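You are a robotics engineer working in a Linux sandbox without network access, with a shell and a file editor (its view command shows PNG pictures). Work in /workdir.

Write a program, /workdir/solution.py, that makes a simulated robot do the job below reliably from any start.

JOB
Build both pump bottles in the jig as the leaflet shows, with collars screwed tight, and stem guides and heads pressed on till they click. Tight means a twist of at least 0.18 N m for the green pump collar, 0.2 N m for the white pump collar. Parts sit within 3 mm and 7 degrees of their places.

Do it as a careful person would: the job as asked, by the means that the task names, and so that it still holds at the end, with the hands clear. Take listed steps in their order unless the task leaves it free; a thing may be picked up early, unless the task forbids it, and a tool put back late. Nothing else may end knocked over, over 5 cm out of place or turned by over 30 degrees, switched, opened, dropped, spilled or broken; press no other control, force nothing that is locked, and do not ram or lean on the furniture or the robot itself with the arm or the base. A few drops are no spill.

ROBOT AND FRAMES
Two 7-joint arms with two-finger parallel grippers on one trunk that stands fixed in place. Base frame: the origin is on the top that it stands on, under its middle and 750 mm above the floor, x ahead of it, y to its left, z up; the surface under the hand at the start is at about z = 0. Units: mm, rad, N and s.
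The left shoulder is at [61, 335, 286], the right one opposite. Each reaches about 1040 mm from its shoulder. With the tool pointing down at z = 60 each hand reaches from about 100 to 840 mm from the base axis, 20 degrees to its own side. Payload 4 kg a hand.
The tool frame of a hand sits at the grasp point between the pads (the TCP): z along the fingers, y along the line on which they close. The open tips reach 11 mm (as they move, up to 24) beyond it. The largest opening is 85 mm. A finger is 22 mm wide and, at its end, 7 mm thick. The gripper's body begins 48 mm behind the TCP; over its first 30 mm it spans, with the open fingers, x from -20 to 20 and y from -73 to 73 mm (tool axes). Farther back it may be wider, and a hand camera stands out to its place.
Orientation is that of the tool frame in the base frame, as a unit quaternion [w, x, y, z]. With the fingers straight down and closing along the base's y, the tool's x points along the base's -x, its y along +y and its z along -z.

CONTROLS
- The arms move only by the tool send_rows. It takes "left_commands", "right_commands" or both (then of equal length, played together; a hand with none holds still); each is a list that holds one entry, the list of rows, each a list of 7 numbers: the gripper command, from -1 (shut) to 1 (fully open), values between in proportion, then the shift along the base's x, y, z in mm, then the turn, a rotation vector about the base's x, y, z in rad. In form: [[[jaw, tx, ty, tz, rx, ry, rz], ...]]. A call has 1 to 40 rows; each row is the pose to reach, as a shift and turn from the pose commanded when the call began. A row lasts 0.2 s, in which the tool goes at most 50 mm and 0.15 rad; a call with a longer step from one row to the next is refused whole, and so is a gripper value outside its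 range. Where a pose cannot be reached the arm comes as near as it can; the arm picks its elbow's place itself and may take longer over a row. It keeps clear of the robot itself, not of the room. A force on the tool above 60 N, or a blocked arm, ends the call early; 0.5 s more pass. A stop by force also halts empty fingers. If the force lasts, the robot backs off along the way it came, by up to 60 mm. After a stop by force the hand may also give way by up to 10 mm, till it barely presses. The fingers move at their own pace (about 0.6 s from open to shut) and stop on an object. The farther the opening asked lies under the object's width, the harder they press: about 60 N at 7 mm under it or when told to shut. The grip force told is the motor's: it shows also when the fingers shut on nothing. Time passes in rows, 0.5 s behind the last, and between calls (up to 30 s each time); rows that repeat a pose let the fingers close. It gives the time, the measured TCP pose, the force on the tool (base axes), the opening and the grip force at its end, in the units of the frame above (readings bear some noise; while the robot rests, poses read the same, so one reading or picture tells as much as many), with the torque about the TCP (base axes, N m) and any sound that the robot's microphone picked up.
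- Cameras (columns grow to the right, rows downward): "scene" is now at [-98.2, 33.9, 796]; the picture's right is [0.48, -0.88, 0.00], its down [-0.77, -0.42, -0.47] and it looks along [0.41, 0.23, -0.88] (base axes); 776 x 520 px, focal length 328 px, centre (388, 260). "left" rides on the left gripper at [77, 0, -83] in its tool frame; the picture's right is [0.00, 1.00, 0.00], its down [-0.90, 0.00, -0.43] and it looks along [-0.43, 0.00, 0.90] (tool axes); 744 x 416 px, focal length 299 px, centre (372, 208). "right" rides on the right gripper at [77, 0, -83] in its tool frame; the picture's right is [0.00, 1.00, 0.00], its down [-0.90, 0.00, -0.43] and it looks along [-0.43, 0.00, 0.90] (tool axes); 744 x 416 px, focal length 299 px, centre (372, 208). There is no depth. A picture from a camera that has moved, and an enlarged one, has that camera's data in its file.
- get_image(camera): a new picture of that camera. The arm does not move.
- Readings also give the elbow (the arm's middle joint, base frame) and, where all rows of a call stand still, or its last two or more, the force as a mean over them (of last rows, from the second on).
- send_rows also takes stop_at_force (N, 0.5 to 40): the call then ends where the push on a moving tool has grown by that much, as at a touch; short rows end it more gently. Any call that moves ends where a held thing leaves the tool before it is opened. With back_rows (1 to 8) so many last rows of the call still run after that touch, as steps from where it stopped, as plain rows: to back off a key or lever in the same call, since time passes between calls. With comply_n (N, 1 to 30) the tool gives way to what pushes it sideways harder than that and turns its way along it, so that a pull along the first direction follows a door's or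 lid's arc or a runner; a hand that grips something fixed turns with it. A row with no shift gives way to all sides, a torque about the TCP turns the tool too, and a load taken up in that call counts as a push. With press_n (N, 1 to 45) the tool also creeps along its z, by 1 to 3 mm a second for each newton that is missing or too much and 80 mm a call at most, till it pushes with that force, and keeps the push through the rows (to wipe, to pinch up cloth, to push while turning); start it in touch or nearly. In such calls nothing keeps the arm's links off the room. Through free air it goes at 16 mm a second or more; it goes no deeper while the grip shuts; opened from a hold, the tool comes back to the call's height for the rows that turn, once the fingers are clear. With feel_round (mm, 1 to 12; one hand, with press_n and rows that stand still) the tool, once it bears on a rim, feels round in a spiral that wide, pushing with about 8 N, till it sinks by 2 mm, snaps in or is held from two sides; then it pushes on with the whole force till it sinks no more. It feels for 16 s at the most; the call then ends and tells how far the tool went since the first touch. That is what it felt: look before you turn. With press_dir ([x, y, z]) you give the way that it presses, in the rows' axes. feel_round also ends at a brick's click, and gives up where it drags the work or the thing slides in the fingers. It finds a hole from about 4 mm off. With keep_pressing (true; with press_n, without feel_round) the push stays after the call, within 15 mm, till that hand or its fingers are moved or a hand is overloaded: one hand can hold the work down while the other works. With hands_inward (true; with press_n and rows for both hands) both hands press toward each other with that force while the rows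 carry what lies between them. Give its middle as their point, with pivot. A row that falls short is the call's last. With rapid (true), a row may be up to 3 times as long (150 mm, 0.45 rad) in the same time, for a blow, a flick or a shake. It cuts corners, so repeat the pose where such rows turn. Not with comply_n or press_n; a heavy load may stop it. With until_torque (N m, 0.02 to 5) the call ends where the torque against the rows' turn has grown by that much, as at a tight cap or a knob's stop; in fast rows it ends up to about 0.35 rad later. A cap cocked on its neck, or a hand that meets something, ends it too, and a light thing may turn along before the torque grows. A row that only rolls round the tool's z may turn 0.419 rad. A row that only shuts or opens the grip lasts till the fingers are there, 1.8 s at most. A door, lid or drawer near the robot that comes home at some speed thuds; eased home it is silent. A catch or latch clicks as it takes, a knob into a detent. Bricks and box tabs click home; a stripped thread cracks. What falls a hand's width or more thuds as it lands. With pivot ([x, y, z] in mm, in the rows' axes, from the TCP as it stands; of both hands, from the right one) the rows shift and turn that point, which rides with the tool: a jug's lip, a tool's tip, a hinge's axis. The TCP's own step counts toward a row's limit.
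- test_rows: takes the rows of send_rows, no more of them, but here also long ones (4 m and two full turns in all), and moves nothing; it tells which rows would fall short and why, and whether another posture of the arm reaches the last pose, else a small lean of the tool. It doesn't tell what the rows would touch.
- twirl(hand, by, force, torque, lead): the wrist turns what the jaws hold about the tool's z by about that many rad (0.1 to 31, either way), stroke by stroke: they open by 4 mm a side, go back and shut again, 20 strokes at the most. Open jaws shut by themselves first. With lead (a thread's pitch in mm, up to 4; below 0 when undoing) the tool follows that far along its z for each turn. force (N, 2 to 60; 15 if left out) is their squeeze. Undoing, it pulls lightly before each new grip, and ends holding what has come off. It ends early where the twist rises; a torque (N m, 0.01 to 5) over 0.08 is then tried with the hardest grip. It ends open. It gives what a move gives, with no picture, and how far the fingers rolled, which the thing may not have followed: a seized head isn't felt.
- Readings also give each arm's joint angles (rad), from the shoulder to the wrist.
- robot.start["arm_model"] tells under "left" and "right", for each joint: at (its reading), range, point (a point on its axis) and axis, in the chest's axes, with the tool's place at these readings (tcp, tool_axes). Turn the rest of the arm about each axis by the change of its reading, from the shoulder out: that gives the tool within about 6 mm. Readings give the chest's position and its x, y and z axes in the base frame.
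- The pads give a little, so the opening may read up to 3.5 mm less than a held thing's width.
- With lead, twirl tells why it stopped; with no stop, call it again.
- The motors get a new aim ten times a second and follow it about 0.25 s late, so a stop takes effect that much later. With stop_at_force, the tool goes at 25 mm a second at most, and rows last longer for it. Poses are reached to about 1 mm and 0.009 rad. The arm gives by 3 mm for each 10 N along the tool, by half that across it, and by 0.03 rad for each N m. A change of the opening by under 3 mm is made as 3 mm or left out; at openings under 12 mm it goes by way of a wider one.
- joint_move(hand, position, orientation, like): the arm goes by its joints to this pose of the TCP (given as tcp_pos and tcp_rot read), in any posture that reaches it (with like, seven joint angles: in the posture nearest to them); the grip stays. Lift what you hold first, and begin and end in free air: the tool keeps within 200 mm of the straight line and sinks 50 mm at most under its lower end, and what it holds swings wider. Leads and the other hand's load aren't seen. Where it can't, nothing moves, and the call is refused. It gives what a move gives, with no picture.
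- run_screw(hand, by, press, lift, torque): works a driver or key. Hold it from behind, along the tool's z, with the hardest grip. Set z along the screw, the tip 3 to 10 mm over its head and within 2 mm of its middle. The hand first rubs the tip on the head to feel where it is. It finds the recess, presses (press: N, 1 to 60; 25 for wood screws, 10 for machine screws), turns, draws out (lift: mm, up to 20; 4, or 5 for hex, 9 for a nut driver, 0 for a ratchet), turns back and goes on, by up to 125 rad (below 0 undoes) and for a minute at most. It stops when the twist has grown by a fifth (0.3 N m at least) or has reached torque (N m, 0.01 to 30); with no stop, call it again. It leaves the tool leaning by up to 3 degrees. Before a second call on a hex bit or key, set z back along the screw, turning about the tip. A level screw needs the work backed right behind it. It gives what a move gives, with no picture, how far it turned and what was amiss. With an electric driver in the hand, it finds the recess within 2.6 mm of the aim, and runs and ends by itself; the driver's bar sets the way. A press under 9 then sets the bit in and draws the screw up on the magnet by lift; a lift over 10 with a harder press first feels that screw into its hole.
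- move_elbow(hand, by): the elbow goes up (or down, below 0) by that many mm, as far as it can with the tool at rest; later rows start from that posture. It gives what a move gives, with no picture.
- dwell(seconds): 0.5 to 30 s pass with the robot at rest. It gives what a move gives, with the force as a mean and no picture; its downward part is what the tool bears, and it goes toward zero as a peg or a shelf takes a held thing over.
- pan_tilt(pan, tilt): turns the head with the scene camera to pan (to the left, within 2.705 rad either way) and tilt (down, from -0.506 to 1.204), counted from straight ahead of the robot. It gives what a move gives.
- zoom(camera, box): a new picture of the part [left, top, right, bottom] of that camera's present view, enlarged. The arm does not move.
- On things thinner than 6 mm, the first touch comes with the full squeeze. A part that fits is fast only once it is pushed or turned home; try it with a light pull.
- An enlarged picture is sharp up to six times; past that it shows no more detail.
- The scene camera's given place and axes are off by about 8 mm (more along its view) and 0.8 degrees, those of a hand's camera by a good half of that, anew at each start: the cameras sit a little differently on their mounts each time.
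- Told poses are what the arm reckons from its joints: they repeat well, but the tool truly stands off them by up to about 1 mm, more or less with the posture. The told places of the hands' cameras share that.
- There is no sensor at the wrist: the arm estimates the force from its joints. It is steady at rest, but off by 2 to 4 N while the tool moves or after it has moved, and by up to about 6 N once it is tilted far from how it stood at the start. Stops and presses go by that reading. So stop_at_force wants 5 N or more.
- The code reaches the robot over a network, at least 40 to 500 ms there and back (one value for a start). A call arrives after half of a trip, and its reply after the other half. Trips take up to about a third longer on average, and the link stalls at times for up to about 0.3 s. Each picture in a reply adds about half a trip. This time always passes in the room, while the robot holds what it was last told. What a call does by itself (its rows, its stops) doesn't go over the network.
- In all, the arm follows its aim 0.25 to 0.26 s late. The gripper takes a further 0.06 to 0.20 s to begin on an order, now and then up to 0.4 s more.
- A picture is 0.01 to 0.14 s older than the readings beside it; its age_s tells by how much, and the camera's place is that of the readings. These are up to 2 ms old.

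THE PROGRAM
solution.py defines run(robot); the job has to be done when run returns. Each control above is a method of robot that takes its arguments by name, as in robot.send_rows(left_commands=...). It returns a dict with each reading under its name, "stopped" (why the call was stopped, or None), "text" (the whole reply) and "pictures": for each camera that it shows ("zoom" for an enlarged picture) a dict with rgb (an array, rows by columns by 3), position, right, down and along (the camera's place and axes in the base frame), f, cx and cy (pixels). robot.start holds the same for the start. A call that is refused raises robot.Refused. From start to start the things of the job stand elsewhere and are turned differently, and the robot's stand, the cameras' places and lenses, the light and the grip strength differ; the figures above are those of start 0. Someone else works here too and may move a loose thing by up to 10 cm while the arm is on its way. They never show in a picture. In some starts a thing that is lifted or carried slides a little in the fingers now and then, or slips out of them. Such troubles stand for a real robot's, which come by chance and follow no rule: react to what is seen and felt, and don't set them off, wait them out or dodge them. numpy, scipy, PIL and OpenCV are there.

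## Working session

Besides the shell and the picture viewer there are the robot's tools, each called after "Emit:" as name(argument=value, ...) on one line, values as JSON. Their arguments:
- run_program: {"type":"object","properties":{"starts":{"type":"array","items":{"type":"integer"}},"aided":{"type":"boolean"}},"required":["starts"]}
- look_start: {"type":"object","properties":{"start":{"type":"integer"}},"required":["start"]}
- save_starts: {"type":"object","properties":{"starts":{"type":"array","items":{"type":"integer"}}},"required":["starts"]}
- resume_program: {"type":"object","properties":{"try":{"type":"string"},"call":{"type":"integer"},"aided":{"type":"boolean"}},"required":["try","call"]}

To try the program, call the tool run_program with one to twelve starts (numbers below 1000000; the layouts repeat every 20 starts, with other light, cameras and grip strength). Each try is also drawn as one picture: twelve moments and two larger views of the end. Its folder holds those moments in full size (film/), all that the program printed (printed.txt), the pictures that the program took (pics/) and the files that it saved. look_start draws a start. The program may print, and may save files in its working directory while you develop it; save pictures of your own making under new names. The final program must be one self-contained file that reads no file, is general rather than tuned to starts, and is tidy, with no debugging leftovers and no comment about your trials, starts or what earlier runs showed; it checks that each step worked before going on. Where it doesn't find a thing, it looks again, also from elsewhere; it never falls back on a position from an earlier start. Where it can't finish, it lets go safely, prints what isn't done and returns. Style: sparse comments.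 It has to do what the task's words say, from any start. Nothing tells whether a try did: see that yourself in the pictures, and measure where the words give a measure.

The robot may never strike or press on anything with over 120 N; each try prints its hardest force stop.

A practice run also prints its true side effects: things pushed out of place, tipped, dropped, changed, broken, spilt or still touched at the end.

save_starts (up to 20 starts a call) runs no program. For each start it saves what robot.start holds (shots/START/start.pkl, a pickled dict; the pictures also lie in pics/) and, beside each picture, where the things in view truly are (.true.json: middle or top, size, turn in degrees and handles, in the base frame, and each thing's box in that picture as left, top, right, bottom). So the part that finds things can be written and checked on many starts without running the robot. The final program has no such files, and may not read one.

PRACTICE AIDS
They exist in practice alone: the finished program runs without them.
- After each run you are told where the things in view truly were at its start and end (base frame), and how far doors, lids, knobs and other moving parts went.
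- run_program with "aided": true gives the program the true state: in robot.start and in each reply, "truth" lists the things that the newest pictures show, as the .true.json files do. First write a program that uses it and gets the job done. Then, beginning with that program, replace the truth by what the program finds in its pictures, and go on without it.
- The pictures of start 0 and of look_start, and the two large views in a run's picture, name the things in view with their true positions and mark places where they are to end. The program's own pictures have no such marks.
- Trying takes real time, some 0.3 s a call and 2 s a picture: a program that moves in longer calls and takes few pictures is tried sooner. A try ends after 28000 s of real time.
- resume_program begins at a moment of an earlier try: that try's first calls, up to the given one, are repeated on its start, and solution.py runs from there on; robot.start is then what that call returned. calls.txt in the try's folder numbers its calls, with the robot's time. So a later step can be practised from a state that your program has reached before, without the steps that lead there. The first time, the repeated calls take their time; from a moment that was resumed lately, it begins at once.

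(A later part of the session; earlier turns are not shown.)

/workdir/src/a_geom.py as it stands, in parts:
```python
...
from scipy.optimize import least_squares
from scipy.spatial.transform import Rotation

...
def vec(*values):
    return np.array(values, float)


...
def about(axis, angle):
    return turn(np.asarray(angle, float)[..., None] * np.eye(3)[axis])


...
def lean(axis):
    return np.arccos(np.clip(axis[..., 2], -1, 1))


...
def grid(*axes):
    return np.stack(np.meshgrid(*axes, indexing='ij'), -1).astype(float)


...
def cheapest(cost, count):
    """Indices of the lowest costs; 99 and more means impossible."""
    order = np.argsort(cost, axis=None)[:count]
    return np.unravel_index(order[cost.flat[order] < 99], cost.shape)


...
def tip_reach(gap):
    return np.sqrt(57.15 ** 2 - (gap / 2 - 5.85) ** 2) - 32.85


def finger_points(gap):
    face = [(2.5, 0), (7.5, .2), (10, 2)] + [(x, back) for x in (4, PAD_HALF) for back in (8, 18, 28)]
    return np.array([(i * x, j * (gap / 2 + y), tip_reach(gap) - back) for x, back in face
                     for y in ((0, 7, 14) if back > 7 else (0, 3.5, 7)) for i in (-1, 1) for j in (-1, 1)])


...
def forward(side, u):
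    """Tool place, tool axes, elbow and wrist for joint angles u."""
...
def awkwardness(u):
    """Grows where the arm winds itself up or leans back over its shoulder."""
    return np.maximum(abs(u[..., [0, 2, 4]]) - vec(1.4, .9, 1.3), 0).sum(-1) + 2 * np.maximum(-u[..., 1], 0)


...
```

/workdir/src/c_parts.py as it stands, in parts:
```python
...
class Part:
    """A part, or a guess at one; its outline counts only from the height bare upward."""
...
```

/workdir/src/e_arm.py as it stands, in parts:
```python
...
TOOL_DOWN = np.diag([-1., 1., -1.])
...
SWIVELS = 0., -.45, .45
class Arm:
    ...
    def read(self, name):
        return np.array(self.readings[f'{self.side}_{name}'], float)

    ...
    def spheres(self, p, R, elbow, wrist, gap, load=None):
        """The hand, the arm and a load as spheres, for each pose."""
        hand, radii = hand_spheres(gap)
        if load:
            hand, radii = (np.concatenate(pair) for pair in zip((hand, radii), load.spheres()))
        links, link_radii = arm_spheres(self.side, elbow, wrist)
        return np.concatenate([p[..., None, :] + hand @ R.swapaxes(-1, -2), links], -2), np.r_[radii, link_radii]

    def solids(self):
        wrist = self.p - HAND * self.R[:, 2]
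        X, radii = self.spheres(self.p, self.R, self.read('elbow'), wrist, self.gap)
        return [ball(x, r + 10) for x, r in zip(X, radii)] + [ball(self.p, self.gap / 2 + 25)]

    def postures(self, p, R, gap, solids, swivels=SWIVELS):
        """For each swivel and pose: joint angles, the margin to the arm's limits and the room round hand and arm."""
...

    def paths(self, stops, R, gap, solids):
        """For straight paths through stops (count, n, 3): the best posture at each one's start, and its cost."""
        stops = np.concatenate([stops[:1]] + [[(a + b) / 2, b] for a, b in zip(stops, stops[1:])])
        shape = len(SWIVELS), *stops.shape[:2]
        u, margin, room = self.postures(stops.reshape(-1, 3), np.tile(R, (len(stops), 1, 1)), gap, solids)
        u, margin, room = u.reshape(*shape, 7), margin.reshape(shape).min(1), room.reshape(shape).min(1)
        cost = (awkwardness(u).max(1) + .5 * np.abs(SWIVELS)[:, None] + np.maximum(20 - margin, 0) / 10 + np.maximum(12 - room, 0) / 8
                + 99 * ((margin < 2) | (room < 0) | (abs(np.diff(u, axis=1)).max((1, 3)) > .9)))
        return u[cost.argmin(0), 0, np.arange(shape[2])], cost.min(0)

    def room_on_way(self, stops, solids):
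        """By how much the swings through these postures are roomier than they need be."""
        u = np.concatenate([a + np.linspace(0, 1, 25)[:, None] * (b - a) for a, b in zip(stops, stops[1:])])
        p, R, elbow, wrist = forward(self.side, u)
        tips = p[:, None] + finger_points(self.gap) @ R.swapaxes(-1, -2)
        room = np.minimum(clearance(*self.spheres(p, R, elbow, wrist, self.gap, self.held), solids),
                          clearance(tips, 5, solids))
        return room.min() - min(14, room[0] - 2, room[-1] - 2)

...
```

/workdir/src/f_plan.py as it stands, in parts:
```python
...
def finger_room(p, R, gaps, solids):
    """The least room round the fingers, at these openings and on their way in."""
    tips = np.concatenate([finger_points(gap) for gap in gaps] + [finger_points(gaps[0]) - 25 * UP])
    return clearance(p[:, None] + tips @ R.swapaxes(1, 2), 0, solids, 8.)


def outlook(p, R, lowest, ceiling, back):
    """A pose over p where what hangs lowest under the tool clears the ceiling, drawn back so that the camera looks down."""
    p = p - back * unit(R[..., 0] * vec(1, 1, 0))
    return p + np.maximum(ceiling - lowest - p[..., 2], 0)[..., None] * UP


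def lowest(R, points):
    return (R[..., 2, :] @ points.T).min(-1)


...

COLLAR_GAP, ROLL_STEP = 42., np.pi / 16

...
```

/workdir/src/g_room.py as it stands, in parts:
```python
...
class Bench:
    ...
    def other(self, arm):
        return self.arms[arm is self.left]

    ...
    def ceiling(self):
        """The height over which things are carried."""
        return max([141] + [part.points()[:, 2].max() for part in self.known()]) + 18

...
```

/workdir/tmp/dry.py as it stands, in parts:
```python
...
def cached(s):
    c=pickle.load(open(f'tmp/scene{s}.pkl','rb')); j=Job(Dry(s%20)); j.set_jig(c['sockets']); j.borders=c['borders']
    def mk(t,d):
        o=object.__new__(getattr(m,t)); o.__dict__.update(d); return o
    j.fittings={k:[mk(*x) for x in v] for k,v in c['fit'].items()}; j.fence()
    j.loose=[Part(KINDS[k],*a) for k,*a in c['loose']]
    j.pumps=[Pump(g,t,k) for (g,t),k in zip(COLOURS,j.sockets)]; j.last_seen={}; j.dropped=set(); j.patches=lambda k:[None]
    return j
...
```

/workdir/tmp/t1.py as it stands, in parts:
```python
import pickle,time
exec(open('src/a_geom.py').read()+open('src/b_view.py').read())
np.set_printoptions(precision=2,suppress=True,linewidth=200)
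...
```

```bash
cd /workdir; cat tmp/dry.py; cat tmp/dr.sh; cat tmp/rp.py
```

```text
from tmp.rp import *
import tmp.rp as m
from tmp.sim import Dry
def scene(s,quiet=True):
    r=Replay(f'023_start{s}'); z=r.zooms(); r.view(z[0])
    d=Dry(s%20); d.start=r.start; d.s=dict(r.start); j=Job(d); j.find_jig(); j.set_jig(r.sockets); j.fence()
    j.pumps=[Pump(g,t,k) for (g,t),k in zip(COLOURS,j.sockets)]; j.last_seen={}; j.dropped=set()
    j.views_of=lambda arm,c,h:[develop(r.view(i),c) for i in (z[4:8] if arm is j.right else z[12:16])]
    j.survey(j.jig+SMALL_PARTS,PATCH,ORDER[2:]); j.survey(j.jig+TALL_PARTS,PATCH,ORDER[:2])
    j.patches=lambda k:[None]
    return j
def cached(s):
    c=pickle.load(open(f'tmp/scene{s}.pkl','rb')); j=Job(Dry(s%20)); j.set_jig(c['sockets']); j.borders=c['borders']
    def mk(t,d):
        o=object.__new__(getattr(m,t)); o.__dict__.update(d); return o
    j.fittings={k:[mk(*x) for x in v] for k,v in c['fit'].items()}; j.fence()
    j.loose=[Part(KINDS[k],*a) for k,*a in c['loose']]
    j.pumps=[Pump(g,t,k) for (g,t),k in zip(COLOURS,j.sockets)]; j.last_seen={}; j.dropped=set(); j.patches=lambda k:[None]
    return j
if __name__=='__main__':
  for s in map(int,sys.argv[1:]):
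    L=[]; m.note=lambda *a:L.append(a)
    t=time.time(); j=cached(s); o=[]
    t=time.time()
    for kind in ORDER:
        for pump in j.pumps:
            try:
                plan,part=j.choose(kind,pump); a=plan.arm; j.make_way(a); n=a.robot.n
                j.go(a,*plan.pick); j.loose.remove(part)
                o.append(f"{kind.name[:2]}{a.side[0].upper()} {L[-1][1]:.1f} s{lean(-plan.grip[1][:,2]):.1f}"+('n' if plan.opening<kind.width+10 else ''))
                j.go(a,*plan.place)
                if a.robot.n-n>2: o[-1]+=f' +{a.robot.n-n-2}'
                pump.parts[kind]=Part(kind,part.colour,vec(*pump.axis,kind.seat),goals(kind,j.jig_axes)[0])
                if kind is COLLAR:
                    h,(st,R,u),first,length=j.plan_screwing(pump); o.append(f"HOLD{h.side[0]} {L[-1][1]:.1f} {-R[:,2].round(1)} len{length:.1f}")
            except Trouble as e: o.append('!!'+str(e))
    print(s,' | '.join(o),round(time.time()-t))
python3 -m tmp.dry 100 121 143 105 106 > tmp/o1.txt 2>&1 & python3 -m tmp.dry 128 150 111 132 117 > tmp/o2.txt 2>&1; wait; cat tmp/o1.txt tmp/o2.txt | sed 's/np.float64//g; s/array//g; s/ s0.0//g; s/can be found and reached//g'
"""replay helpers: from tmp.rp import *"""
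import pickle,glob,os,sys,time,re
import numpy as np, cv2
np.set_printoptions(precision=2,suppress=True,linewidth=220)
def note(*a): print(*a)
for _f in sorted(glob.glob('/workdir/src/?_*.py')): exec(compile(open(_f).read(),_f,'exec'))
def folder(r): return r if os.path.isdir(r) else sorted(glob.glob('/workdir/runs/'+r+'*'))[-1]
class End(Exception): pass
class Replay:
    class Refused(Exception): pass
    def __init__(s,run):
        s.dir=folder(run); s.all=pickle.load(open(s.dir+'/log.pkl','rb')); s.log=[0]
        s.files={}
        for f in glob.glob(s.dir+'/pics/*.png'):
            n,c=os.path.basename(f)[:-4].split('_'); s.files[int(n),c]=f
        s.order=sorted(k for k in s.files if k[0]>0)
        mine=[(i,c) for i,l in enumerate(s.all) if i and not isinstance(l[2],str) for c in l[2]['pictures']]
        s.map=dict(zip(mine,s.order)); s.start=s.reply(0)
    def reply(s,i):
        r=dict(s.all[i][2]); r['pictures']={c:dict(p,rgb=cv2.imread(s.files[s.map[i,c] if i else (0,c)])[:,:,::-1].copy()) for c,p in r['pictures'].items()}
        return r
    def __getattr__(s,name):
        def g(**k):
            i=len(s.log)
            if i>=len(s.all) or s.all[i][0]!=name: raise End(f'{i} {name} {k}')
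            s.log.append(0)
            if isinstance(s.all[i][2],str): raise s.Refused(s.all[i][2])
            return s.reply(i)
        return g
    def state(s,i): return next(l[2] for l in s.all[i::-1] if not isinstance(l[2],str) and 'left_tcp_pos' in l[2])
    def zooms(s): return [i for i,l in enumerate(s.all) if l[0]=='zoom']
    def view(s,i):
        r=s.reply(i); h=s.all[i][1]['camera']
        if 'arms' not in s.__dict__:
            s.arms={k:Arm(s,k,dict(s.start)) for k in SHOULDER}
            F=[[vec(*map(float,x.split())) for x in m] for m in re.findall(r'fit \[(.*?)\] \[(.*?)\] \[(.*?)\]',open(s.dir+'/out.txt').read())]
            if '/023_' in s.dir and os.path.exists('/workdir/tmp/cal.pkl'):
                c=pickle.load(open('/workdir/tmp/cal.pkl','rb'))[s.dir[-3:]]; F=[(c[k][0][:,:2],c[k][1],c[k][2]*vec(0,1,1)) for k in ('right','left')]
            for k,f in zip(('right','left'),F): s.arms[k].correction,s.arms[k].cast=f[1:]; s.sockets=np.c_[f[0].reshape(2,2),[32,32]]
        a=s.arms[h]; a.readings=s.state(i); v=a.view(r['pictures']['zoom']); v.side=h; v.truth=r.get('truth'); v.index=i; v.state=a.readings
        return v
def montage(ims,n=3,w=560,out='/workdir/tmp/a.png'):
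    a=[cv2.resize(np.ascontiguousarray(im[:,:,::-1]),(w,int(w*im.shape[0]/im.shape[1])),interpolation=cv2.INTER_AREA) for im in ims]
    h=max(x.shape[0] for x in a); a=[np.pad(x,((0,h-x.shape[0]),(0,0),(0,0))) for x in a]
    while len(a)%n: a.append(0*a[0])
    cv2.imwrite(out,np.vstack([np.hstack(a[i:i+n]) for i in range(0,len(a),n)]))
def dots(im,uv,c=(255,0,0),r=1):
    for p in np.reshape(uv,(-1,2)):
        if np.isfinite(p).all() and abs(p).max()<5000: cv2.circle(im,(int(round(p[0]*8)),int(round(p[1]*8))),r*8,c,-1,cv2.LINE_AA,3)

def truth(r):
    T={}
    for l in r.all:
        if not isinstance(l[2],str):
            for t in l[2].get('truth') or []: T[t['name'],tuple(t['centre'])]=t
    return list(T.values())
KINDS={'bottle':BOTTLE,'chamber':CHAMBER,'ball':BALL,'spring':SPRING,'piston':PISTON,'collar':COLLAR,'guide':GUIDE,'head':HEAD}
def true_parts(T):
    out=[]
    for t in T:
        n=t['name']; k=[v for a,v in KINDS.items() if n.endswith(a)]
        if not k or n.startswith('green pump head') or t['centre'][0]>600: continue
        k=k[0]; c=next((c for c in('green','white','blue','brown') if c in n),{'spring':'steel','ball':'steel','piston':'cream','chamber':'cream'}.get(k.name))
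        R=about(2,np.radians(t['yaw'] or 0))@about(0,np.radians(t['tilt'] or 0))
        f=vec(*t['centre'])-R[:,2]*k.height/2-(12.5*R[:,0]*-1 if k is HEAD else 0)
        p=Part(k,c,f,R); p.t=t; out.append(p)
    return out
def draw(view,parts,c=(255,0,0),up=1):
    im=cv2.resize(view.rgb,None,fx=up,fy=up,interpolation=cv2.INTER_CUBIC)
    for p in parts: dots(im,(p.outline(view)[1]+.5)*up-.5,c,1)
    return im
def crop(im,view,X,half,up=1):
    u=(view.project(X)+.5)*up; h=half*view.scale(X)*up
    return cv2.warpAffine(im,np.array([[100/h,0,100-u[0]*100/h],[0,100/h,100-u[1]*100/h]]),(200,200),flags=cv2.INTER_AREA)
OLD={'left':vec(-1.3,4.5,-.6,-.1,.68,.64),'right':vec(.22,1.23,-5.09,.16,-1.42,.35)}
def old_views(run):
    out=[]; st=pickle.load(open('/workdir/shots/19/start.pkl','rb'))
    class Rb: start=st; log=[0]
    for l in pickle.load(open(folder(run)+'/log.pkl','rb')):
        if l['cam']=='scene': continue
        a=Arm(Rb,l['cam'],dict(st)); a.correction=OLD[l['cam']]; a.readings=l['state']; a.cast=vec(0,.03,-.09)
        v=a.view(l['pic']); v.tag=l['tag']; v.truth=l['truth']; v.side=l['cam']; v.state=l['state']; out.append(v)
    return out
```

```bash
cd /workdir && python3 - <<'PY'
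import re
s=open('src/e_arm.py').read()
old=s[s.index("    def paths(self"):s.index("    def room_on_way")]
new='''    def all_paths(self, stops, R, gap, solids, swivels=SWIVELS):
        """For each swivel and each straight path through stops (count, n, 3): the postures along it, and its cost."""
        stops = np.concatenate([stops[:1]] + [[(a + b) / 2, b] for a, b in zip(stops, stops[1:])])
        shape = len(swivels), *stops.shape[:2]
        u, margin, room = self.postures(stops.reshape(-1, 3), np.tile(R, (len(stops), 1, 1)), gap, solids, swivels)
        u, margin, room = u.reshape(*shape, 7), margin.reshape(shape).min(1), room.reshape(shape).min(1)
        return u, (awkwardness(u).max(1) + .5 * np.abs(swivels)[:, None] + np.maximum(20 - margin, 0) / 10
                   + np.maximum(12 - room, 0) / 8 + 99 * ((margin < 2) | (room < 0) | (abs(np.diff(u, axis=1)).max((1, 3)) > .9)))

    def paths(self, stops, R, gap, solids):
        """The best first posture for each path, and its cost."""
        u, cost = self.all_paths(stops, R, gap, solids)
        return u[cost.argmin(0), 0, np.arange(len(R))], cost.min(0)

'''
open('src/e_arm.py','w').write(s.replace(old,new))
s=open('src/f_plan.py').read()
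s=s[:s.index("COLLAR_GAP, ROLL_STEP")]+'''COLLAR_GAP, ROLLS = 40., 32


def wrench_place(axis, foot, R):
    """Where the tool is when it has these axes and grips a collar with its foot at that height."""
    return vec(*axis, foot + 9) - (tip_reach(COLLAR.width) - 6) * R[..., 2]


def level_rolls(slants):
    """Tool axes with the fingers level, by slant and then clockwise all round."""
    slant, roll = grid(slants, np.arange(ROLLS) * -2 * np.pi / ROLLS).reshape(-1, 2).T
    return about(2, roll) @ about(1, slant) @ TOOL_DOWN


def descents(arm, p, R, gap, back, ceiling, solids):
    """Ways down to these poses: where they start, and for each swivel their postures and costs."""
    tips = lowest(R, finger_points(gap))
    stops = np.stack([outlook(p, R, tips, ceiling, back), outlook(p, R, tips, ceiling - 10, 0), p])
    u, cost = arm.all_paths(stops, R, gap, solids, (0, -.45, .45, -.9, .9))
    room = finger_room(p, R, [gap], solids)
    return stops[0], u, cost + 99 * (room < 2) + (8 - room) / 6


def screwings(holder, turner, axis, ceiling, solids):
    """Pairs of a hold on a bottle's body and a stroke on its collar, with their costs."""
    hold_R, turn_R = level_rolls([-1.05, -.9, -.75, .75, .9, 1.05]), level_rolls([0, -.2, .2, -.4, .4])
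    hold_p = vec(*axis, 58) - 9 * hold_R[:, :, 2]
    hold_first, hold_u, hold_cost = descents(holder, hold_p, hold_R, 85, 0, ceiling, solids)
    turn_first, turn_u, turn_cost = descents(turner, wrench_place(axis, COLLAR.seat, turn_R), turn_R, COLLAR_GAP, 35, ceiling, solids)
    turn_cost = turn_cost + 2 * lean(-turn_R[:, :, 2])
    free = turn_cost < 99
    p, R, elbow, wrist = forward(turner.side, turn_u.swapaxes(1, 2)[free][:, ::2])
    X, radii = turner.spheres(p, R, elbow, wrist, COLLAR_GAP)
    tips = p[..., None, :] + finger_points(COLLAR_GAP)[::3] @ R.swapaxes(-1, -2)
    X, radii = np.concatenate([X, tips], -2), np.r_[radii, np.zeros(tips.shape[-2])]
    steps = np.arange(2, 8)
    for k, i in zip(*cheapest(hold_cost + 99 * (not free.any()), 150)):
        centres, sizes = holder.spheres(*forward(holder.side, hold_u[k, -1, i]), 60)
        room = ((cdist(X.reshape(-1, 3), centres) - sizes).min(1).reshape(X.shape[:-1]) - radii).min((1, 2))
        cost = turn_cost.copy()
        cost[free] += 99 * (room < 0) + np.maximum(15 - room, 0) / 6
        cost = cost.reshape(len(cost), -1, ROLLS)
        worst = np.maximum.accumulate([np.roll(cost, -n, -1) for n in range(steps[-1] + 1)])[steps]
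        worst = worst.reshape(len(steps), *free.shape) + 8 / steps[:, None, None]
        for n, m, j in zip(*cheapest(worst, 1)):
            yield (hold_cost[k, i] + worst[n, m, j], holder, (hold_first[i], hold_R[i], hold_u[k, 0, i]), hold_p[i],
                   (turn_first[j], turn_R[j], turn_u[m, 0, j]), steps[n] * 2 * np.pi / ROLLS)
'''
open('src/f_plan.py','w').write(s)
s=open('src/a_geom.py').read()
s=s.replace("from scipy.spatial.transform import Rotation","from scipy.spatial.distance import cdist\nfrom scipy.spatial.transform import Rotation")
open('src/a_geom.py','w').write(s)
PY
cat > tmp/t.py <<'PY'
from tmp.dry import *
for s in map(int,sys.argv[1:]):
    j=cached(s)
    j.loose=[p for p in j.loose if p.kind in (GUIDE,HEAD)]
    for pump in j.pumps:
        for kind in ORDER[:6]: pump.parts[kind]=Part(kind,'x',vec(*pump.axis,kind.seat))
    for pump in j.pumps:
        t=time.time(); solids=j.solids(None,list(pump.parts.values()))
        for h in j.arms:
            o=list(screwings(h,j.other(h),pump.axis,j.ceiling(),solids))
            if not o: print(s,pump.glass,h.side,'none'); continue
            c,_,(hp,hR,hu),p,(tp,tR,tu),L=min(o,key=lambda x:x[0])
            print(s,pump.glass,pump.axis.round(),h.side,len(o),'%.1f'%c,'hold',-hR[:,2],'cam',hR[2,0].round(1),hu.round(1),'turn',-tR[:,2],tu.round(1),'len %.1f'%L,'%.0fs'%(time.time()-t))
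PY
python3 -m tmp.t 100 121 143 105 106 > tmp/o1.txt 2>&1 & python3 -m tmp.t 128 150 111 132 117 > tmp/o2.txt 2>&1; wait; cat tmp/o1.txt tmp/o2.txt
```

```text
100 blue [177. 297.] left 1 10.0 hold [0.3  0.72 0.62] cam -0.8 [ 0.1  0.5  0.9  2.3 -0.5  1.5  0.2] turn [ 0.08 -0.38  0.92] [ 1.3  0.5 -0.   1.5  0.3  0.7 -0.7] len 0.4 0s
100 blue right none
100 brown [178. 203.] left 18 2.5 hold [ 0.8  -0.33  0.5 ] cam -0.9 [ 0.1  1.  -1.1  1.9  0.2  1.7 -0.9] turn [-0. -0.  1.] [ 1.4  0.6  0.   1.3 -0.   1.2  1.2] len 1.2 2s
100 brown [178. 203.] right 47 3.8 hold [ 0.8  -0.33  0.5 ] cam -0.9 [ 0.9  0.9 -0.   1.4  1.   1.5  0.8] turn [0.19 0.04 0.98] [-0.7 -0.1  0.   2.4 -0.2  1.1 -0.8] len 1.2 3s
121 blue [277. 297.] left 17 2.2 hold [0.3  0.72 0.62] cam -0.8 [ 0.6  0.5  0.   2.1 -0.5  1.4 -0.3] turn [ 0.08 -0.38  0.92] [ 1.1  0.6 -0.   1.4  0.3  0.8 -0.9] len 1.2 1s
121 blue right none
121 brown [277. 203.] left 30 2.8 hold [-0.48 -0.72  0.5 ] cam -0.9 [-1.4  0.6 -0.   2.1  0.7  1.4  0.3] turn [-0. -0.  1.] [ 0.6  0.9  1.2  1.3 -0.8  1.5  0.2] len 1.2 3s
121 brown [277. 203.] right 73 2.2 hold [ 0.8  -0.33  0.5 ] cam -0.9 [ 0.7  1.  -0.   1.   0.9  1.7  0.9] turn [-0. -0.  1.] [-0.6 -0.1 -0.   2.3 -0.   0.9 -0.8] len 1.2 5s
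143 blue [228. 347.] left 5 3.9 hold [-0.    0.68  0.73] cam -0.7 [ 0.9  0.3  0.   2.3 -0.4  1.3 -0.3] turn [ 0.15 -0.36  0.92] [ 1.2  0.7 -0.   1.2  0.3  1.  -1. ] len 0.8 0s
143 blue right none
143 brown [228. 253.] left 14 3.7 hold [-0.33 -0.8   0.5 ] cam -0.9 [-1.4  0.5  0.   2.2  0.5  1.4  0.2] turn [-0. -0.  1.] [ 0.8  0.9  1.1  1.1 -0.8  1.5  0. ] len 1.0 2s
143 brown [228. 253.] right 51 3.6 hold [ 0.8  -0.33  0.5 ] cam -0.9 [0.8 1.  0.  1.  1.  1.6 1. ] turn [0.19 0.04 0.98] [-0.3 -0.1  0.   2.3 -0.1  1.1 -0.5] len 1.2 3s
105 blue [228. 197.] left 13 3.0 hold [0.87 0.   0.5 ] cam -0.9 [ 0.1  0.8 -0.6  1.8 -0.1  1.6 -0.6] turn [-0. -0.  1.] [ 1.3  0.6 -0.   1.4  0.   1.2  0.7] len 1.2 1s
105 blue [228. 197.] right 4 4.4 hold [0.87 0.   0.5 ] cam -0.9 [0.6 1.3 0.9 0.7 0.1 1.8 1.2] turn [-0. -0.  1.] [-0.8 -0.1  0.   2.3  0.   0.9 -1.4] len 1.2 1s
105 brown [228. 103.] left 59 2.0 hold [ 0.85 -0.17  0.5 ] cam -0.9 [-0.2  0.9 -0.6  1.6 -0.1  1.7 -0.6] turn [-0. -0.  1.] [ 1.1  0.5  0.   1.5 -0.   1.1 -2.4] len 1.2 2s
105 brown [228. 103.] right 87 1.6 hold [ 0.8  -0.33  0.5 ] cam -0.9 [0.7 0.8 0.  1.5 0.9 1.5 0.7] turn [-0. -0.  1.] [-1.1  0.  -0.   2.2  0.   0.9 -1.2] len 1.2 4s
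106 blue [278. 297.] left 16 2.9 hold [0.3  0.72 0.62] cam -0.8 [ 0.6  0.5  0.   2.1 -0.5  1.4 -0.3] turn [ 0.08 -0.38  0.92] [ 1.1  0.6 -0.   1.4  0.3  0.8 -0.9] len 1.2 1s
106 blue right none
106 brown [278. 203.] left 31 2.3 hold [-0.48 -0.72  0.5 ] cam -0.9 [-1.4  0.6  0.   2.1  0.7  1.4  0.3] turn [-0. -0.  1.] [ 0.6  0.9  1.2  1.3 -0.8  1.5  0.2] len 1.2 2s
106 brown [278. 203.] right 75 1.8 hold [ 0.8  -0.33  0.5 ] cam -0.9 [ 0.7  1.  -0.   1.   0.9  1.7  0.9] turn [-0. -0.  1.] [-0.6 -0.1 -0.   2.3 -0.   0.9 -0.8] len 1.2 4s
128 blue [278. 297.] left 11 3.8 hold [0.13 0.67 0.73] cam -0.7 [ 0.6  0.3  0.   2.2 -0.5  1.2 -0.4] turn [ 0.15 -0.36  0.92] [ 1.   0.7  0.   1.3  0.4  1.  -1.1] len 1.2 1s
128 blue right none
128 brown [278. 203.] left 31 2.3 hold [-0.48 -0.72  0.5 ] cam -0.9 [-1.4  0.6  0.   2.1  0.7  1.4  0.3] turn [-0. -0.  1.] [ 0.6  0.9  1.2  1.3 -0.8  1.5  0.2] len 1.2 3s
128 brown [278. 203.] right 75 1.7 hold [ 0.8  -0.33  0.5 ] cam -0.9 [0.7 1.  0.  1.  0.9 1.7 0.9] turn [-0. -0.  1.] [-0.6 -0.1  0.   2.3  0.   0.9 -0.8] len 1.2 5s
150 blue [278. 347.] left 12 2.5 hold [0.3  0.72 0.62] cam -0.8 [ 0.7  0.5  0.   2.  -0.4  1.5 -0.3] turn [ 0.08 -0.38  0.92] [ 1.1  0.7 -0.   1.2  0.3  0.9 -0.8] len 1.2 0s
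150 blue right none
150 brown [278. 253.] left 21 2.3 hold [-0.48 -0.72  0.5 ] cam -0.9 [-1.4  0.5 -0.   2.3  0.7  1.3  0.2] turn [-0. -0.  1.] [ 0.8  0.9  1.1  1.1 -0.8  1.5  0.1] len 1.2 2s
150 brown [278. 253.] right 67 2.0 hold [-0.48 -0.72  0.5 ] cam -0.9 [ 0.9  0.7  0.7  2.1  0.8 -1.   2.4] turn [-0.    0.2   0.98] [-0.2 -0.1  0.   2.3 -0.3  0.9 -1.6] len 1.4 4s
111 blue [278. 297.] left 8 3.8 hold [-0.    0.68  0.73] cam -0.7 [ 0.7  0.3 -0.   2.3 -0.6  1.2 -0.5] turn [ 0.22 -0.32  0.92] [ 1.   0.7  0.   1.2  0.4  1.1 -1.3] len 1.2 1s
111 blue right none
111 brown [278. 203.] left 27 2.3 hold [-0.48 -0.72  0.5 ] cam -0.9 [-1.4  0.6 -0.   2.1  0.7  1.4  0.3] turn [-0. -0.  1.] [ 0.6  0.9  1.2  1.3 -0.8  1.5  0.2] len 1.2 3s
111 brown [278. 203.] right 72 1.8 hold [ 0.8  -0.33  0.5 ] cam -0.9 [ 0.7  1.  -0.   1.   0.9  1.7  0.9] turn [-0. -0.  1.] [-0.6 -0.1  0.   2.3  0.   0.9 -0.8] len 1.2 5s
132 blue left none
132 blue right none
132 brown [178. 203.] left 19 3.1 hold [ 0.85 -0.17  0.5 ] cam -0.9 [ 0.2  1.  -1.2  1.9  0.2  1.6 -0.9] turn [-0. -0.  1.] [ 1.4  0.6 -0.   1.4  0.   1.2  1. ] len 1.2 2s
132 brown [178. 203.] right 46 4.4 hold [ 0.61 -0.61  0.5 ] cam -0.9 [ 0.8  0.7 -0.   1.8  1.3  1.1  0.7] turn [ 0.19 -0.04  0.98] [-0.7 -0.1  0.   2.3 -0.1  1.1 -0.5] len 1.2 3s
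117 blue [278. 297.] left 12 3.0 hold [0.3  0.72 0.62] cam -0.8 [ 0.6  0.5  0.   2.1 -0.5  1.4 -0.3] turn [ 0.08 -0.38  0.92] [ 1.1  0.6  0.   1.4  0.3  0.8 -0.9] len 1.2 1s
117 blue right none
117 brown [278. 203.] left 33 2.3 hold [-0.48 -0.72  0.5 ] cam -0.9 [-1.4  0.6 -0.   2.1  0.7  1.4  0.3] turn [-0. -0.  1.] [ 0.6  0.9  1.2  1.3 -0.8  1.5  0.2] len 1.2 3s
117 brown [278. 203.] right 72 2.3 hold [-0.85 -0.17  0.5 ] cam -0.9 [ 1.3  0.8  0.6  1.7 -1.5  1.5 -0.7] turn [0.14 0.14 0.98] [-0.4  0.   0.   2.2 -0.2  1.  -1.1] len 1.2 5s
```

```bash
cd /workdir && cat > tmp/t2.py <<'PY'
from tmp.dry import *
for s in map(int,sys.argv[1:]):
    j=cached(s)
    j.loose=[p for p in j.loose if p.kind in (GUIDE,HEAD)]
    for pump in j.pumps:
        for kind in ORDER[:6]: pump.parts[kind]=Part(kind,'x',vec(*pump.axis,kind.seat))
    pump=j.pumps[0]; solids=j.solids(None,list(pump.parts.values())); axis=pump.axis; ceiling=j.ceiling()
    print(s,'wall',j.jig+j.borders[0][0],j.borders[0][1],'rack',j.fittings['rack'][0].centre,j.fittings['rack'][0].R[:,1], 'leaflet',j.jig+j.borders[1][0])
    holder,turner=j.arms
    hold_R, turn_R = level_rolls([-1.2,-1.05, -.9, -.75, .75, .9, 1.05,1.2]), level_rolls([0, -.2, .2, -.4, .4,-.6,.6])
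    hold_p = vec(*axis, 58) - 9 * hold_R[:, :, 2]
    hold_first, hold_u, hold_cost = descents(holder, hold_p, hold_R, 85, 0, ceiling, solids)
    turn_first, turn_u, turn_cost = descents(turner, wrench_place(axis, COLLAR.seat, turn_R), turn_R, COLLAR_GAP, 35, ceiling, solids)
    free = turn_cost < 99
    print('turner free',free.reshape(5,-1,32).sum(2))
    p, R, elbow, wrist = forward(turner.side, turn_u.swapaxes(1, 2)[free][:, ::2])
    X, radii = turner.spheres(p, R, elbow, wrist, COLLAR_GAP)
    for k, i in zip(*cheapest(hold_cost, 30)):
        centres, sizes = holder.spheres(*forward(holder.side, hold_u[k, -1, i]), 60)
        D=(cdist(X.reshape(-1, 3), centres) - sizes).reshape(*X.shape[:-1],-1) - radii[:,None]
        room=D.min((1,2,3)); b=room.argmax()
        print(k,'%.1f'%hold_cost[k,i],-hold_R[i,:,2],hold_R[i,2,0].round(1),hold_u[k,-1,i].round(1),'room %.0f'%room.max(),(room>0).sum(),np.unravel_index(D[b].argmin(),D[b].shape)[0:3].__repr__().replace('np.int64',''),-R[b,0,:,2], D[:,2].min((1,2)).max().round())
PY
python3 -m tmp.t2 100 132
```

```text
100 wall [177.42 606.21   0.  ] [0. 1. 0.] rack [322.09 449.88 125.  ] [-0.  1.  0.] leaflet [409.42 250.21   0.  ]
turner free [[ 0  1  3  8 10  8  7]
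 [ 0  1  3  8 10  7  8]
 [ 0  0  0  5  4  5  4]
 [ 0  1  3  7 10  7  8]
 [ 0  0  0  1  1  1  2]]
2 0.2 [0.77 0.15 0.62] 0.8 [ 0.4  0.9 -0.6  2.1  0.2  1.1  2.6] room -6 0 ((2), (9), (4)) [-0.11 -0.55  0.83] -6.0
2 0.3 [0.63 0.26 0.73] 0.7 [ 0.6  0.8 -0.6  2.3  0.2  0.9  2.5] room -2 0 ((1), (9), (18)) [-0.11 -0.55  0.83] -0.0
2 0.6 [0.67 0.13 0.73] 0.7 [ 0.5  0.8 -0.6  2.3  0.3  0.9  2.5] room -11 0 ((1), (9), (18)) [-0.11 -0.55  0.83] -2.0
3 0.8 [0.77 0.15 0.62] 0.8 [-0.6  1.2  1.   2.1 -0.7  1.4 -2.3] room -37 0 ((0), (1), (19)) [0.39 0.   0.92] -23.0
3 1.0 [0.63 0.26 0.73] 0.7 [-0.6  1.1  1.1  2.3 -0.8  1.3 -2.3] room -51 0 ((0), (1), (19)) [0.18 0.08 0.98] -11.0
3 1.1 [0.44 0.65 0.62] 0.8 [-0.1  1.2  1.   2.3 -0.8  1.4 -2.3] room -31 0 ((0), (3), (19)) [ 0.11 -0.55  0.83] 8.0
1 1.2 [0.77 0.15 0.62] 0.8 [-0.4  0.9  0.6  2.1 -0.5  1.2 -2.7] room -36 0 ((0), (5), (19)) [ 0.11 -0.55  0.83] -6.0
0 1.3 [0.77 0.15 0.62] -0.8 [ 0.   0.8 -0.   2.1 -0.1  1.1 -0. ] room -0 0 ((2), (9), (2)) [-0.11 -0.55  0.83] -0.0
3 1.3 [0.67 0.13 0.73] 0.7 [-0.7  1.1  1.1  2.3 -0.7  1.3 -2.3] room -37 0 ((0), (1), (19)) [0.18 0.08 0.98] -17.0
3 1.3 [0.38 0.57 0.73] 0.7 [-0.2  1.1  1.1  2.4 -0.9  1.3 -2.3] room -30 0 ((1), (4), (19)) [-0.11 -0.55  0.83] 7.0
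0 1.3 [0.67 0.13 0.73] -0.7 [ 0.   0.7  0.   2.3 -0.1  0.9 -0. ] room -8 0 ((2), (9), (2)) [-0.11 -0.55  0.83] -8.0
3 1.5 [0.48 0.48 0.73] 0.7 [-0.3  1.1  1.1  2.4 -0.8  1.3 -2.3] room -40 0 ((0), (1), (19)) [ 0.11 -0.55  0.83] -0.0
1 1.5 [0.77 0.15 0.62] -0.8 [-0.4  0.9  0.6  2.1 -0.5  1.2  0.4] room -36 0 ((0), (5), (19)) [ 0.11 -0.55  0.83] -0.0
2 1.5 [0.77 0.15 0.62] -0.8 [ 0.4  0.9 -0.6  2.1  0.2  1.1 -0.5] room -0 0 ((2), (9), (2)) [-0.11 -0.55  0.83] -0.0
1 1.6 [0.67 0.13 0.73] -0.7 [-0.4  0.8  0.6  2.3 -0.5  1.1  0.5] room -27 0 ((1), (18), (19)) [-0.11 -0.55  0.83] -8.0
2 1.6 [0.67 0.13 0.73] -0.7 [ 0.5  0.8 -0.6  2.3  0.3  0.9 -0.6] room -8 0 ((2), (9), (2)) [-0.11 -0.55  0.83] -8.0
2 1.6 [0.72 0.3  0.62] 0.8 [ 0.6  0.9 -0.6  2.2  0.2  1.   2.6] room -0 0 ((2), (9), (4)) [-0.11 -0.55  0.83] -0.0
1 1.7 [0.67 0.13 0.73] 0.7 [-0.4  0.8  0.6  2.3 -0.5  1.1 -2.7] room -27 0 ((1), (18), (19)) [-0.11 -0.55  0.83] -2.0
1 1.8 [0.63 0.26 0.73] 0.7 [-0.3  0.8  0.6  2.3 -0.6  1.1 -2.7] room -19 0 ((1), (9), (18)) [ 0.11 -0.55  0.83] -0.0
1 1.8 [0.3  0.72 0.62] -0.8 [ 0.3  0.9  0.6  2.4 -0.7  1.1  0.5] room 21 32 ((0), (3), (19)) [ 0.11 -0.55  0.83] 35.0
3 2.2 [0.77 0.15 0.62] -0.8 [-0.6  1.2  1.   2.1 -0.7  1.4  0.8] room -37 0 ((0), (1), (19)) [0.39 0.   0.92] -22.0
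3 2.2 [0.57 0.38 0.73] 0.7 [-0.4  1.1  1.1  2.3 -0.8  1.3 -2.3] room -54 0 ((0), (5), (19)) [ 0.11 -0.55  0.83] -2.0
3 2.3 [0.72 0.3  0.62] 0.8 [-0.5  1.2  1.   2.2 -0.7  1.4 -2.3] room -51 0 ((0), (1), (19)) [0.38 0.08 0.92] -11.0
3 2.3 [0.67 0.13 0.73] -0.7 [-0.7  1.1  1.1  2.3 -0.7  1.3  0.9] room -37 0 ((0), (1), (19)) [0.18 0.08 0.98] -17.0
3 2.5 [0.3  0.72 0.62] 0.8 [ 0.1  1.2  1.   2.4 -0.9  1.4 -2.3] room -17 0 ((0), (3), (19)) [ 0.11 -0.55  0.83] 19.0
3 2.5 [0.3  0.72 0.62] -0.8 [ 0.1  1.2  1.   2.4 -0.9  1.4  0.8] room -17 0 ((0), (3), (19)) [ 0.11 -0.55  0.83] 23.0
1 2.9 [0.72 0.3  0.62] 0.8 [-0.2  0.9  0.6  2.2 -0.5  1.2 -2.7] room -20 0 ((0), (5), (19)) [ 0.11 -0.55  0.83] -0.0
132 wall [178.45 597.84   0.  ] [0. 1. 0.] rack [307.5  436.21 125.  ] [0.09 1.   0.  ] leaflet [408.45 249.84   0.  ]
turner free [[ 0  2  4  9 10  8  7]
 [ 0  2  4  8 10  7  8]
 [ 0  0  0  5  4  5  5]
 [ 0  2  4  7 10  7  8]
 [ 0  0  0  1  1  1  2]]
2 0.6 [0.67 0.13 0.73] 0.7 [ 0.5  0.8 -0.6  2.2  0.3  0.9  2.5] room -11 0 ((1), (9), (18)) [-0.11 -0.55  0.83] -2.0
3 1.3 [0.67 0.13 0.73] 0.7 [-0.7  1.1  1.1  2.2 -0.7  1.3 -2.3] room -37 0 ((0), (1), (19)) [0.18 0.08 0.98] -17.0
2 1.4 [0.77 0.15 0.62] 0.8 [ 0.4  0.9 -0.6  2.1  0.2  1.1  2.6] room -6 0 ((2), (9), (4)) [-0.11 -0.55  0.83] -6.0
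2 1.6 [0.63 0.26 0.73] 0.7 [ 0.6  0.8 -0.6  2.3  0.2  0.9  2.5] room -2 0 ((1), (9), (18)) [-0.11 -0.55  0.83] -0.0
1 1.7 [0.67 0.13 0.73] 0.7 [-0.4  0.8  0.6  2.2 -0.5  1.1 -2.7] room -28 0 ((1), (18), (19)) [-0.11 -0.55  0.83] -2.0
3 1.9 [0.38 0.57 0.73] 0.7 [-0.2  1.1  1.1  2.4 -0.9  1.3 -2.3] room -31 0 ((1), (4), (19)) [-0.11 -0.55  0.83] 7.0
3 2.1 [0.77 0.15 0.62] 0.8 [-0.6  1.2  1.   2.1 -0.7  1.4 -2.3] room -37 0 ((0), (1), (19)) [ 0.39 -0.    0.92] -23.0
3 2.3 [0.3  0.72 0.62] 0.8 [ 0.1  1.2  1.   2.4 -0.9  1.4 -2.3] room -18 0 ((0), (3), (19)) [ 0.11 -0.55  0.83] 19.0
3 2.3 [0.63 0.26 0.73] 0.7 [-0.6  1.1  1.1  2.3 -0.8  1.3 -2.3] room -51 0 ((0), (1), (19)) [0.18 0.08 0.98] -11.0
1 2.4 [0.77 0.15 0.62] 0.8 [-0.4  0.9  0.6  2.1 -0.5  1.2 -2.7] room -35 0 ((0), (5), (19)) [ 0.11 -0.55  0.83] -6.0
1 3.1 [0.63 0.26 0.73] 0.7 [-0.3  0.8  0.6  2.3 -0.6  1.1 -2.7] room -19 0 ((1), (13), (19)) [-0.11 -0.55  0.83] -0.0
```

```bash
cd /workdir && python3 - <<'PY'
s=open('src/f_plan.py').read()
old=s[s.index("def descents("):s.index("def screwings(")]
new='''def descents(arm, p, R, gap, ceiling, solids):
    """Ways straight down to these poses: where they start, and for each swivel their postures and costs."""
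    first = outlook(p, R, lowest(R, finger_points(gap)), ceiling - 6, 0)
    u, cost = arm.all_paths(np.stack([first, p]), R, gap, solids, (0, -.45, .45, -.9, .9))
    room = finger_room(p, R, [gap], solids)
    return first, u, cost + 99 * (room < 2) + (8 - room) / 6


'''
s=s.replace(old,new).replace("hold_R, 85, 0, ceiling","hold_R, 85, ceiling").replace("COLLAR_GAP, 35, ceiling","COLLAR_GAP, ceiling").replace("[free][:, ::2])","[free])")
s=s.replace("level_rolls([0, -.2, .2, -.4, .4])","level_rolls([0, -.2, .2, -.4, .4, -.6, .6])")
open('src/f_plan.py','w').write(s)
PY
python3 -m tmp.t 100 121 143 > tmp/o1.txt 2>&1 & python3 -m tmp.t 150 132 > tmp/o2.txt 2>&1; wait; cat tmp/o1.txt tmp/o2.txt | grep blue.\\[;  sed -i 's/85, 0, ceiling/85, ceiling/; s/COLLAR_GAP, 35, ceiling/COLLAR_GAP, ceiling/; s/\[free\]\[:, ::2\])/[free])/' tmp/t2.py;  python3 -m tmp.t2 132
```

```text
100 blue [177. 297.] left 2 8.1 hold [0.3  0.72 0.62] cam -0.8 [ 0.1  0.6  0.9  2.3 -0.5  1.5  0.2] turn [ 0.22 -0.32  0.92] [1.2 0.7 0.  1.3 0.4 1.  2. ] len 0.6 0s
121 blue [277. 297.] left 24 2.9 hold [0.3  0.72 0.62] cam -0.8 [ 0.6  0.5  0.   2.1 -0.5  1.4 -0.3] turn [ 0.   -0.2   0.98] [ 1.2  0.8  0.   1.   0.1  1.1 -0.4] len 0.8 1s
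143 blue [228. 347.] left 13 4.6 hold [0.3  0.72 0.62] cam -0.8 [ 0.8  0.5  0.   2.1 -0.3  1.4 -0.2] turn [ 0.15 -0.36  0.92] [ 1.2  0.8 -0.   1.1  0.3  1.  -0.9] len 1.0 1s
150 blue [278. 347.] left 20 3.2 hold [0.3  0.72 0.62] cam -0.8 [ 0.7  0.6 -0.   2.  -0.4  1.4 -0.3] turn [ 0.   -0.2   0.98] [ 1.2  0.9 -0.   0.7  0.1  1.3 -0.4] len 0.8 1s
132 wall [178.45 597.84   0.  ] [0. 1. 0.] rack [307.5  436.21 125.  ] [0.09 1.   0.  ] leaflet [408.45 249.84   0.  ]
turner free [[ 8 12  6 10 11  8  8]
 [ 8 11  6  9 11  8  9]
 [ 0  6  2  5  5  6  6]
 [ 7 11  6  9 11  8  9]
 [ 0  0  0  1  1  2  2]]
2 0.6 [0.67 0.13 0.73] 0.7 [ 0.5  0.8 -0.6  2.2  0.3  0.9  2.5] room -10 0 ((1), (14), (4)) [-0.11 -0.55  0.83] -2.0
3 1.3 [0.67 0.13 0.73] 0.7 [-0.7  1.1  1.1  2.2 -0.7  1.3 -2.3] room -32 0 ((2), (12), (4)) [0.17 0.11 0.98] -17.0
2 1.4 [0.77 0.15 0.62] 0.8 [ 0.4  0.9 -0.6  2.1  0.2  1.1  2.6] room -11 0 ((1), (14), (4)) [-0.11 -0.55  0.83] -6.0
2 1.6 [0.63 0.26 0.73] 0.7 [ 0.6  0.8 -0.6  2.3  0.2  0.9  2.5] room -7 0 ((1), (14), (4)) [-0.11 -0.55  0.83] -0.0
1 1.6 [0.67 0.13 0.73] 0.7 [-0.4  0.8  0.6  2.2 -0.5  1.1 -2.7] room -10 0 ((1), (14), (4)) [-0.11 -0.55  0.83] -2.0
3 1.9 [0.38 0.57 0.73] 0.7 [-0.2  1.1  1.1  2.4 -0.9  1.3 -2.3] room -7 0 ((0), (3), (19)) [-0.11 -0.55  0.83] 7.0
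3 2.1 [0.77 0.15 0.62] 0.8 [-0.6  1.2  1.   2.1 -0.7  1.4 -2.3] room -27 0 ((2), (12), (4)) [0.14 0.14 0.98] -18.0
3 2.3 [0.3  0.72 0.62] 0.8 [ 0.1  1.2  1.   2.4 -0.9  1.4 -2.3] room 13 6 ((0), (2), (19)) [-0.11 -0.55  0.83] 19.0
3 2.3 [0.63 0.26 0.73] 0.7 [-0.6  1.1  1.1  2.3 -0.8  1.3 -2.3] room -32 0 ((2), (12), (4)) [0.14 0.14 0.98] -2.0
1 2.4 [0.77 0.15 0.62] 0.8 [-0.4  0.9  0.6  2.1 -0.5  1.2 -2.7] room -11 0 ((1), (14), (4)) [-0.11 -0.55  0.83] -6.0
1 3.0 [0.63 0.26 0.73] 0.7 [-0.3  0.8  0.6  2.3 -0.6  1.1 -2.7] room -7 0 ((1), (14), (4)) [-0.11 -0.55  0.83] -0.0
```

```bash
cd /workdir && python3 - <<'PY'
s=open('src/f_plan.py').read()
s=s.replace("def level_rolls(slants):","def level_rolls(slants, count):").replace("np.arange(ROLLS) * -2 * np.pi / ROLLS).reshape","np.arange(count) * -2 * np.pi / count).reshape")
s=s.replace("hold_R, turn_R = level_rolls([-1.05, -.9, -.75, .75, .9, 1.05]), level_rolls([0, -.2, .2, -.4, .4, -.6, .6])",
"hold_R = level_rolls(np.outer([-1, 1], [.75, .83, .92, 1.05]).ravel(), 72)\n    turn_R = level_rolls([0, -.2, .2, -.4, .4, -.6, .6], ROLLS)")
s=s.replace("(0, -.45, .45, -.9, .9)","np.linspace(-.9, .9, 7)")
open('src/f_plan.py','w').write(s)
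PY
python3 -m tmp.t 100 121 143 111 > tmp/o1.txt 2>&1 & python3 -m tmp.t 150 132 128 > tmp/o2.txt 2>&1; wait; cat tmp/o1.txt tmp/o2.txt | grep blue.\\[
```

```text
100 blue [177. 297.] left 7 6.4 hold [0.37 0.79 0.5 ] cam -0.9 [ 0.4  0.6  0.5  2.3 -0.4  1.5  0.2] turn [ 0.22 -0.32  0.92] [ 1.2  0.7  0.   1.3  0.4  1.  -1.1] len 0.6 2s
121 blue [277. 297.] left 89 2.6 hold [0.27 0.75 0.61] cam -0.8 [ 0.6  0.5  0.   2.1 -0.5  1.4 -0.3] turn [ 0.04 -0.19  0.98] [ 1.2  0.8  0.   1.   0.1  1.2 -0.6] len 1.0 4s
143 blue [228. 347.] left 45 3.9 hold [0.19 0.71 0.67] cam -0.7 [ 0.8  0.4  0.   2.2 -0.4  1.3 -0.3] turn [ 0.04 -0.19  0.98] [ 1.3  0.9  0.   0.8  0.1  1.3 -0.5] len 1.0 3s
111 blue [278. 297.] left 62 3.4 hold [0.78 0.14 0.61] cam -0.8 [ 0.5  0.8 -0.8  1.8  0.1  1.6 -0.6] turn [-0. -0.  1.] [ 1.2  1.  -0.   0.6  0.   1.5  0.6] len 0.8 5s
150 blue [278. 347.] left 72 2.9 hold [0.34 0.72 0.61] cam -0.8 [ 0.6  0.6  0.   2.  -0.4  1.5 -0.3] turn [ 0.   -0.2   0.98] [ 1.2  0.9  0.   0.7  0.1  1.3 -0.4] len 0.8 4s
128 blue [278. 297.] left 61 3.1 hold [0.85 0.15 0.5 ] cam -0.9 [ 0.5  0.9 -0.8  1.7  0.1  1.7 -0.6] turn [-0. -0.  1.] [ 1.2  1.  -0.   0.6  0.   1.5  0.6] len 1.0 4s
```

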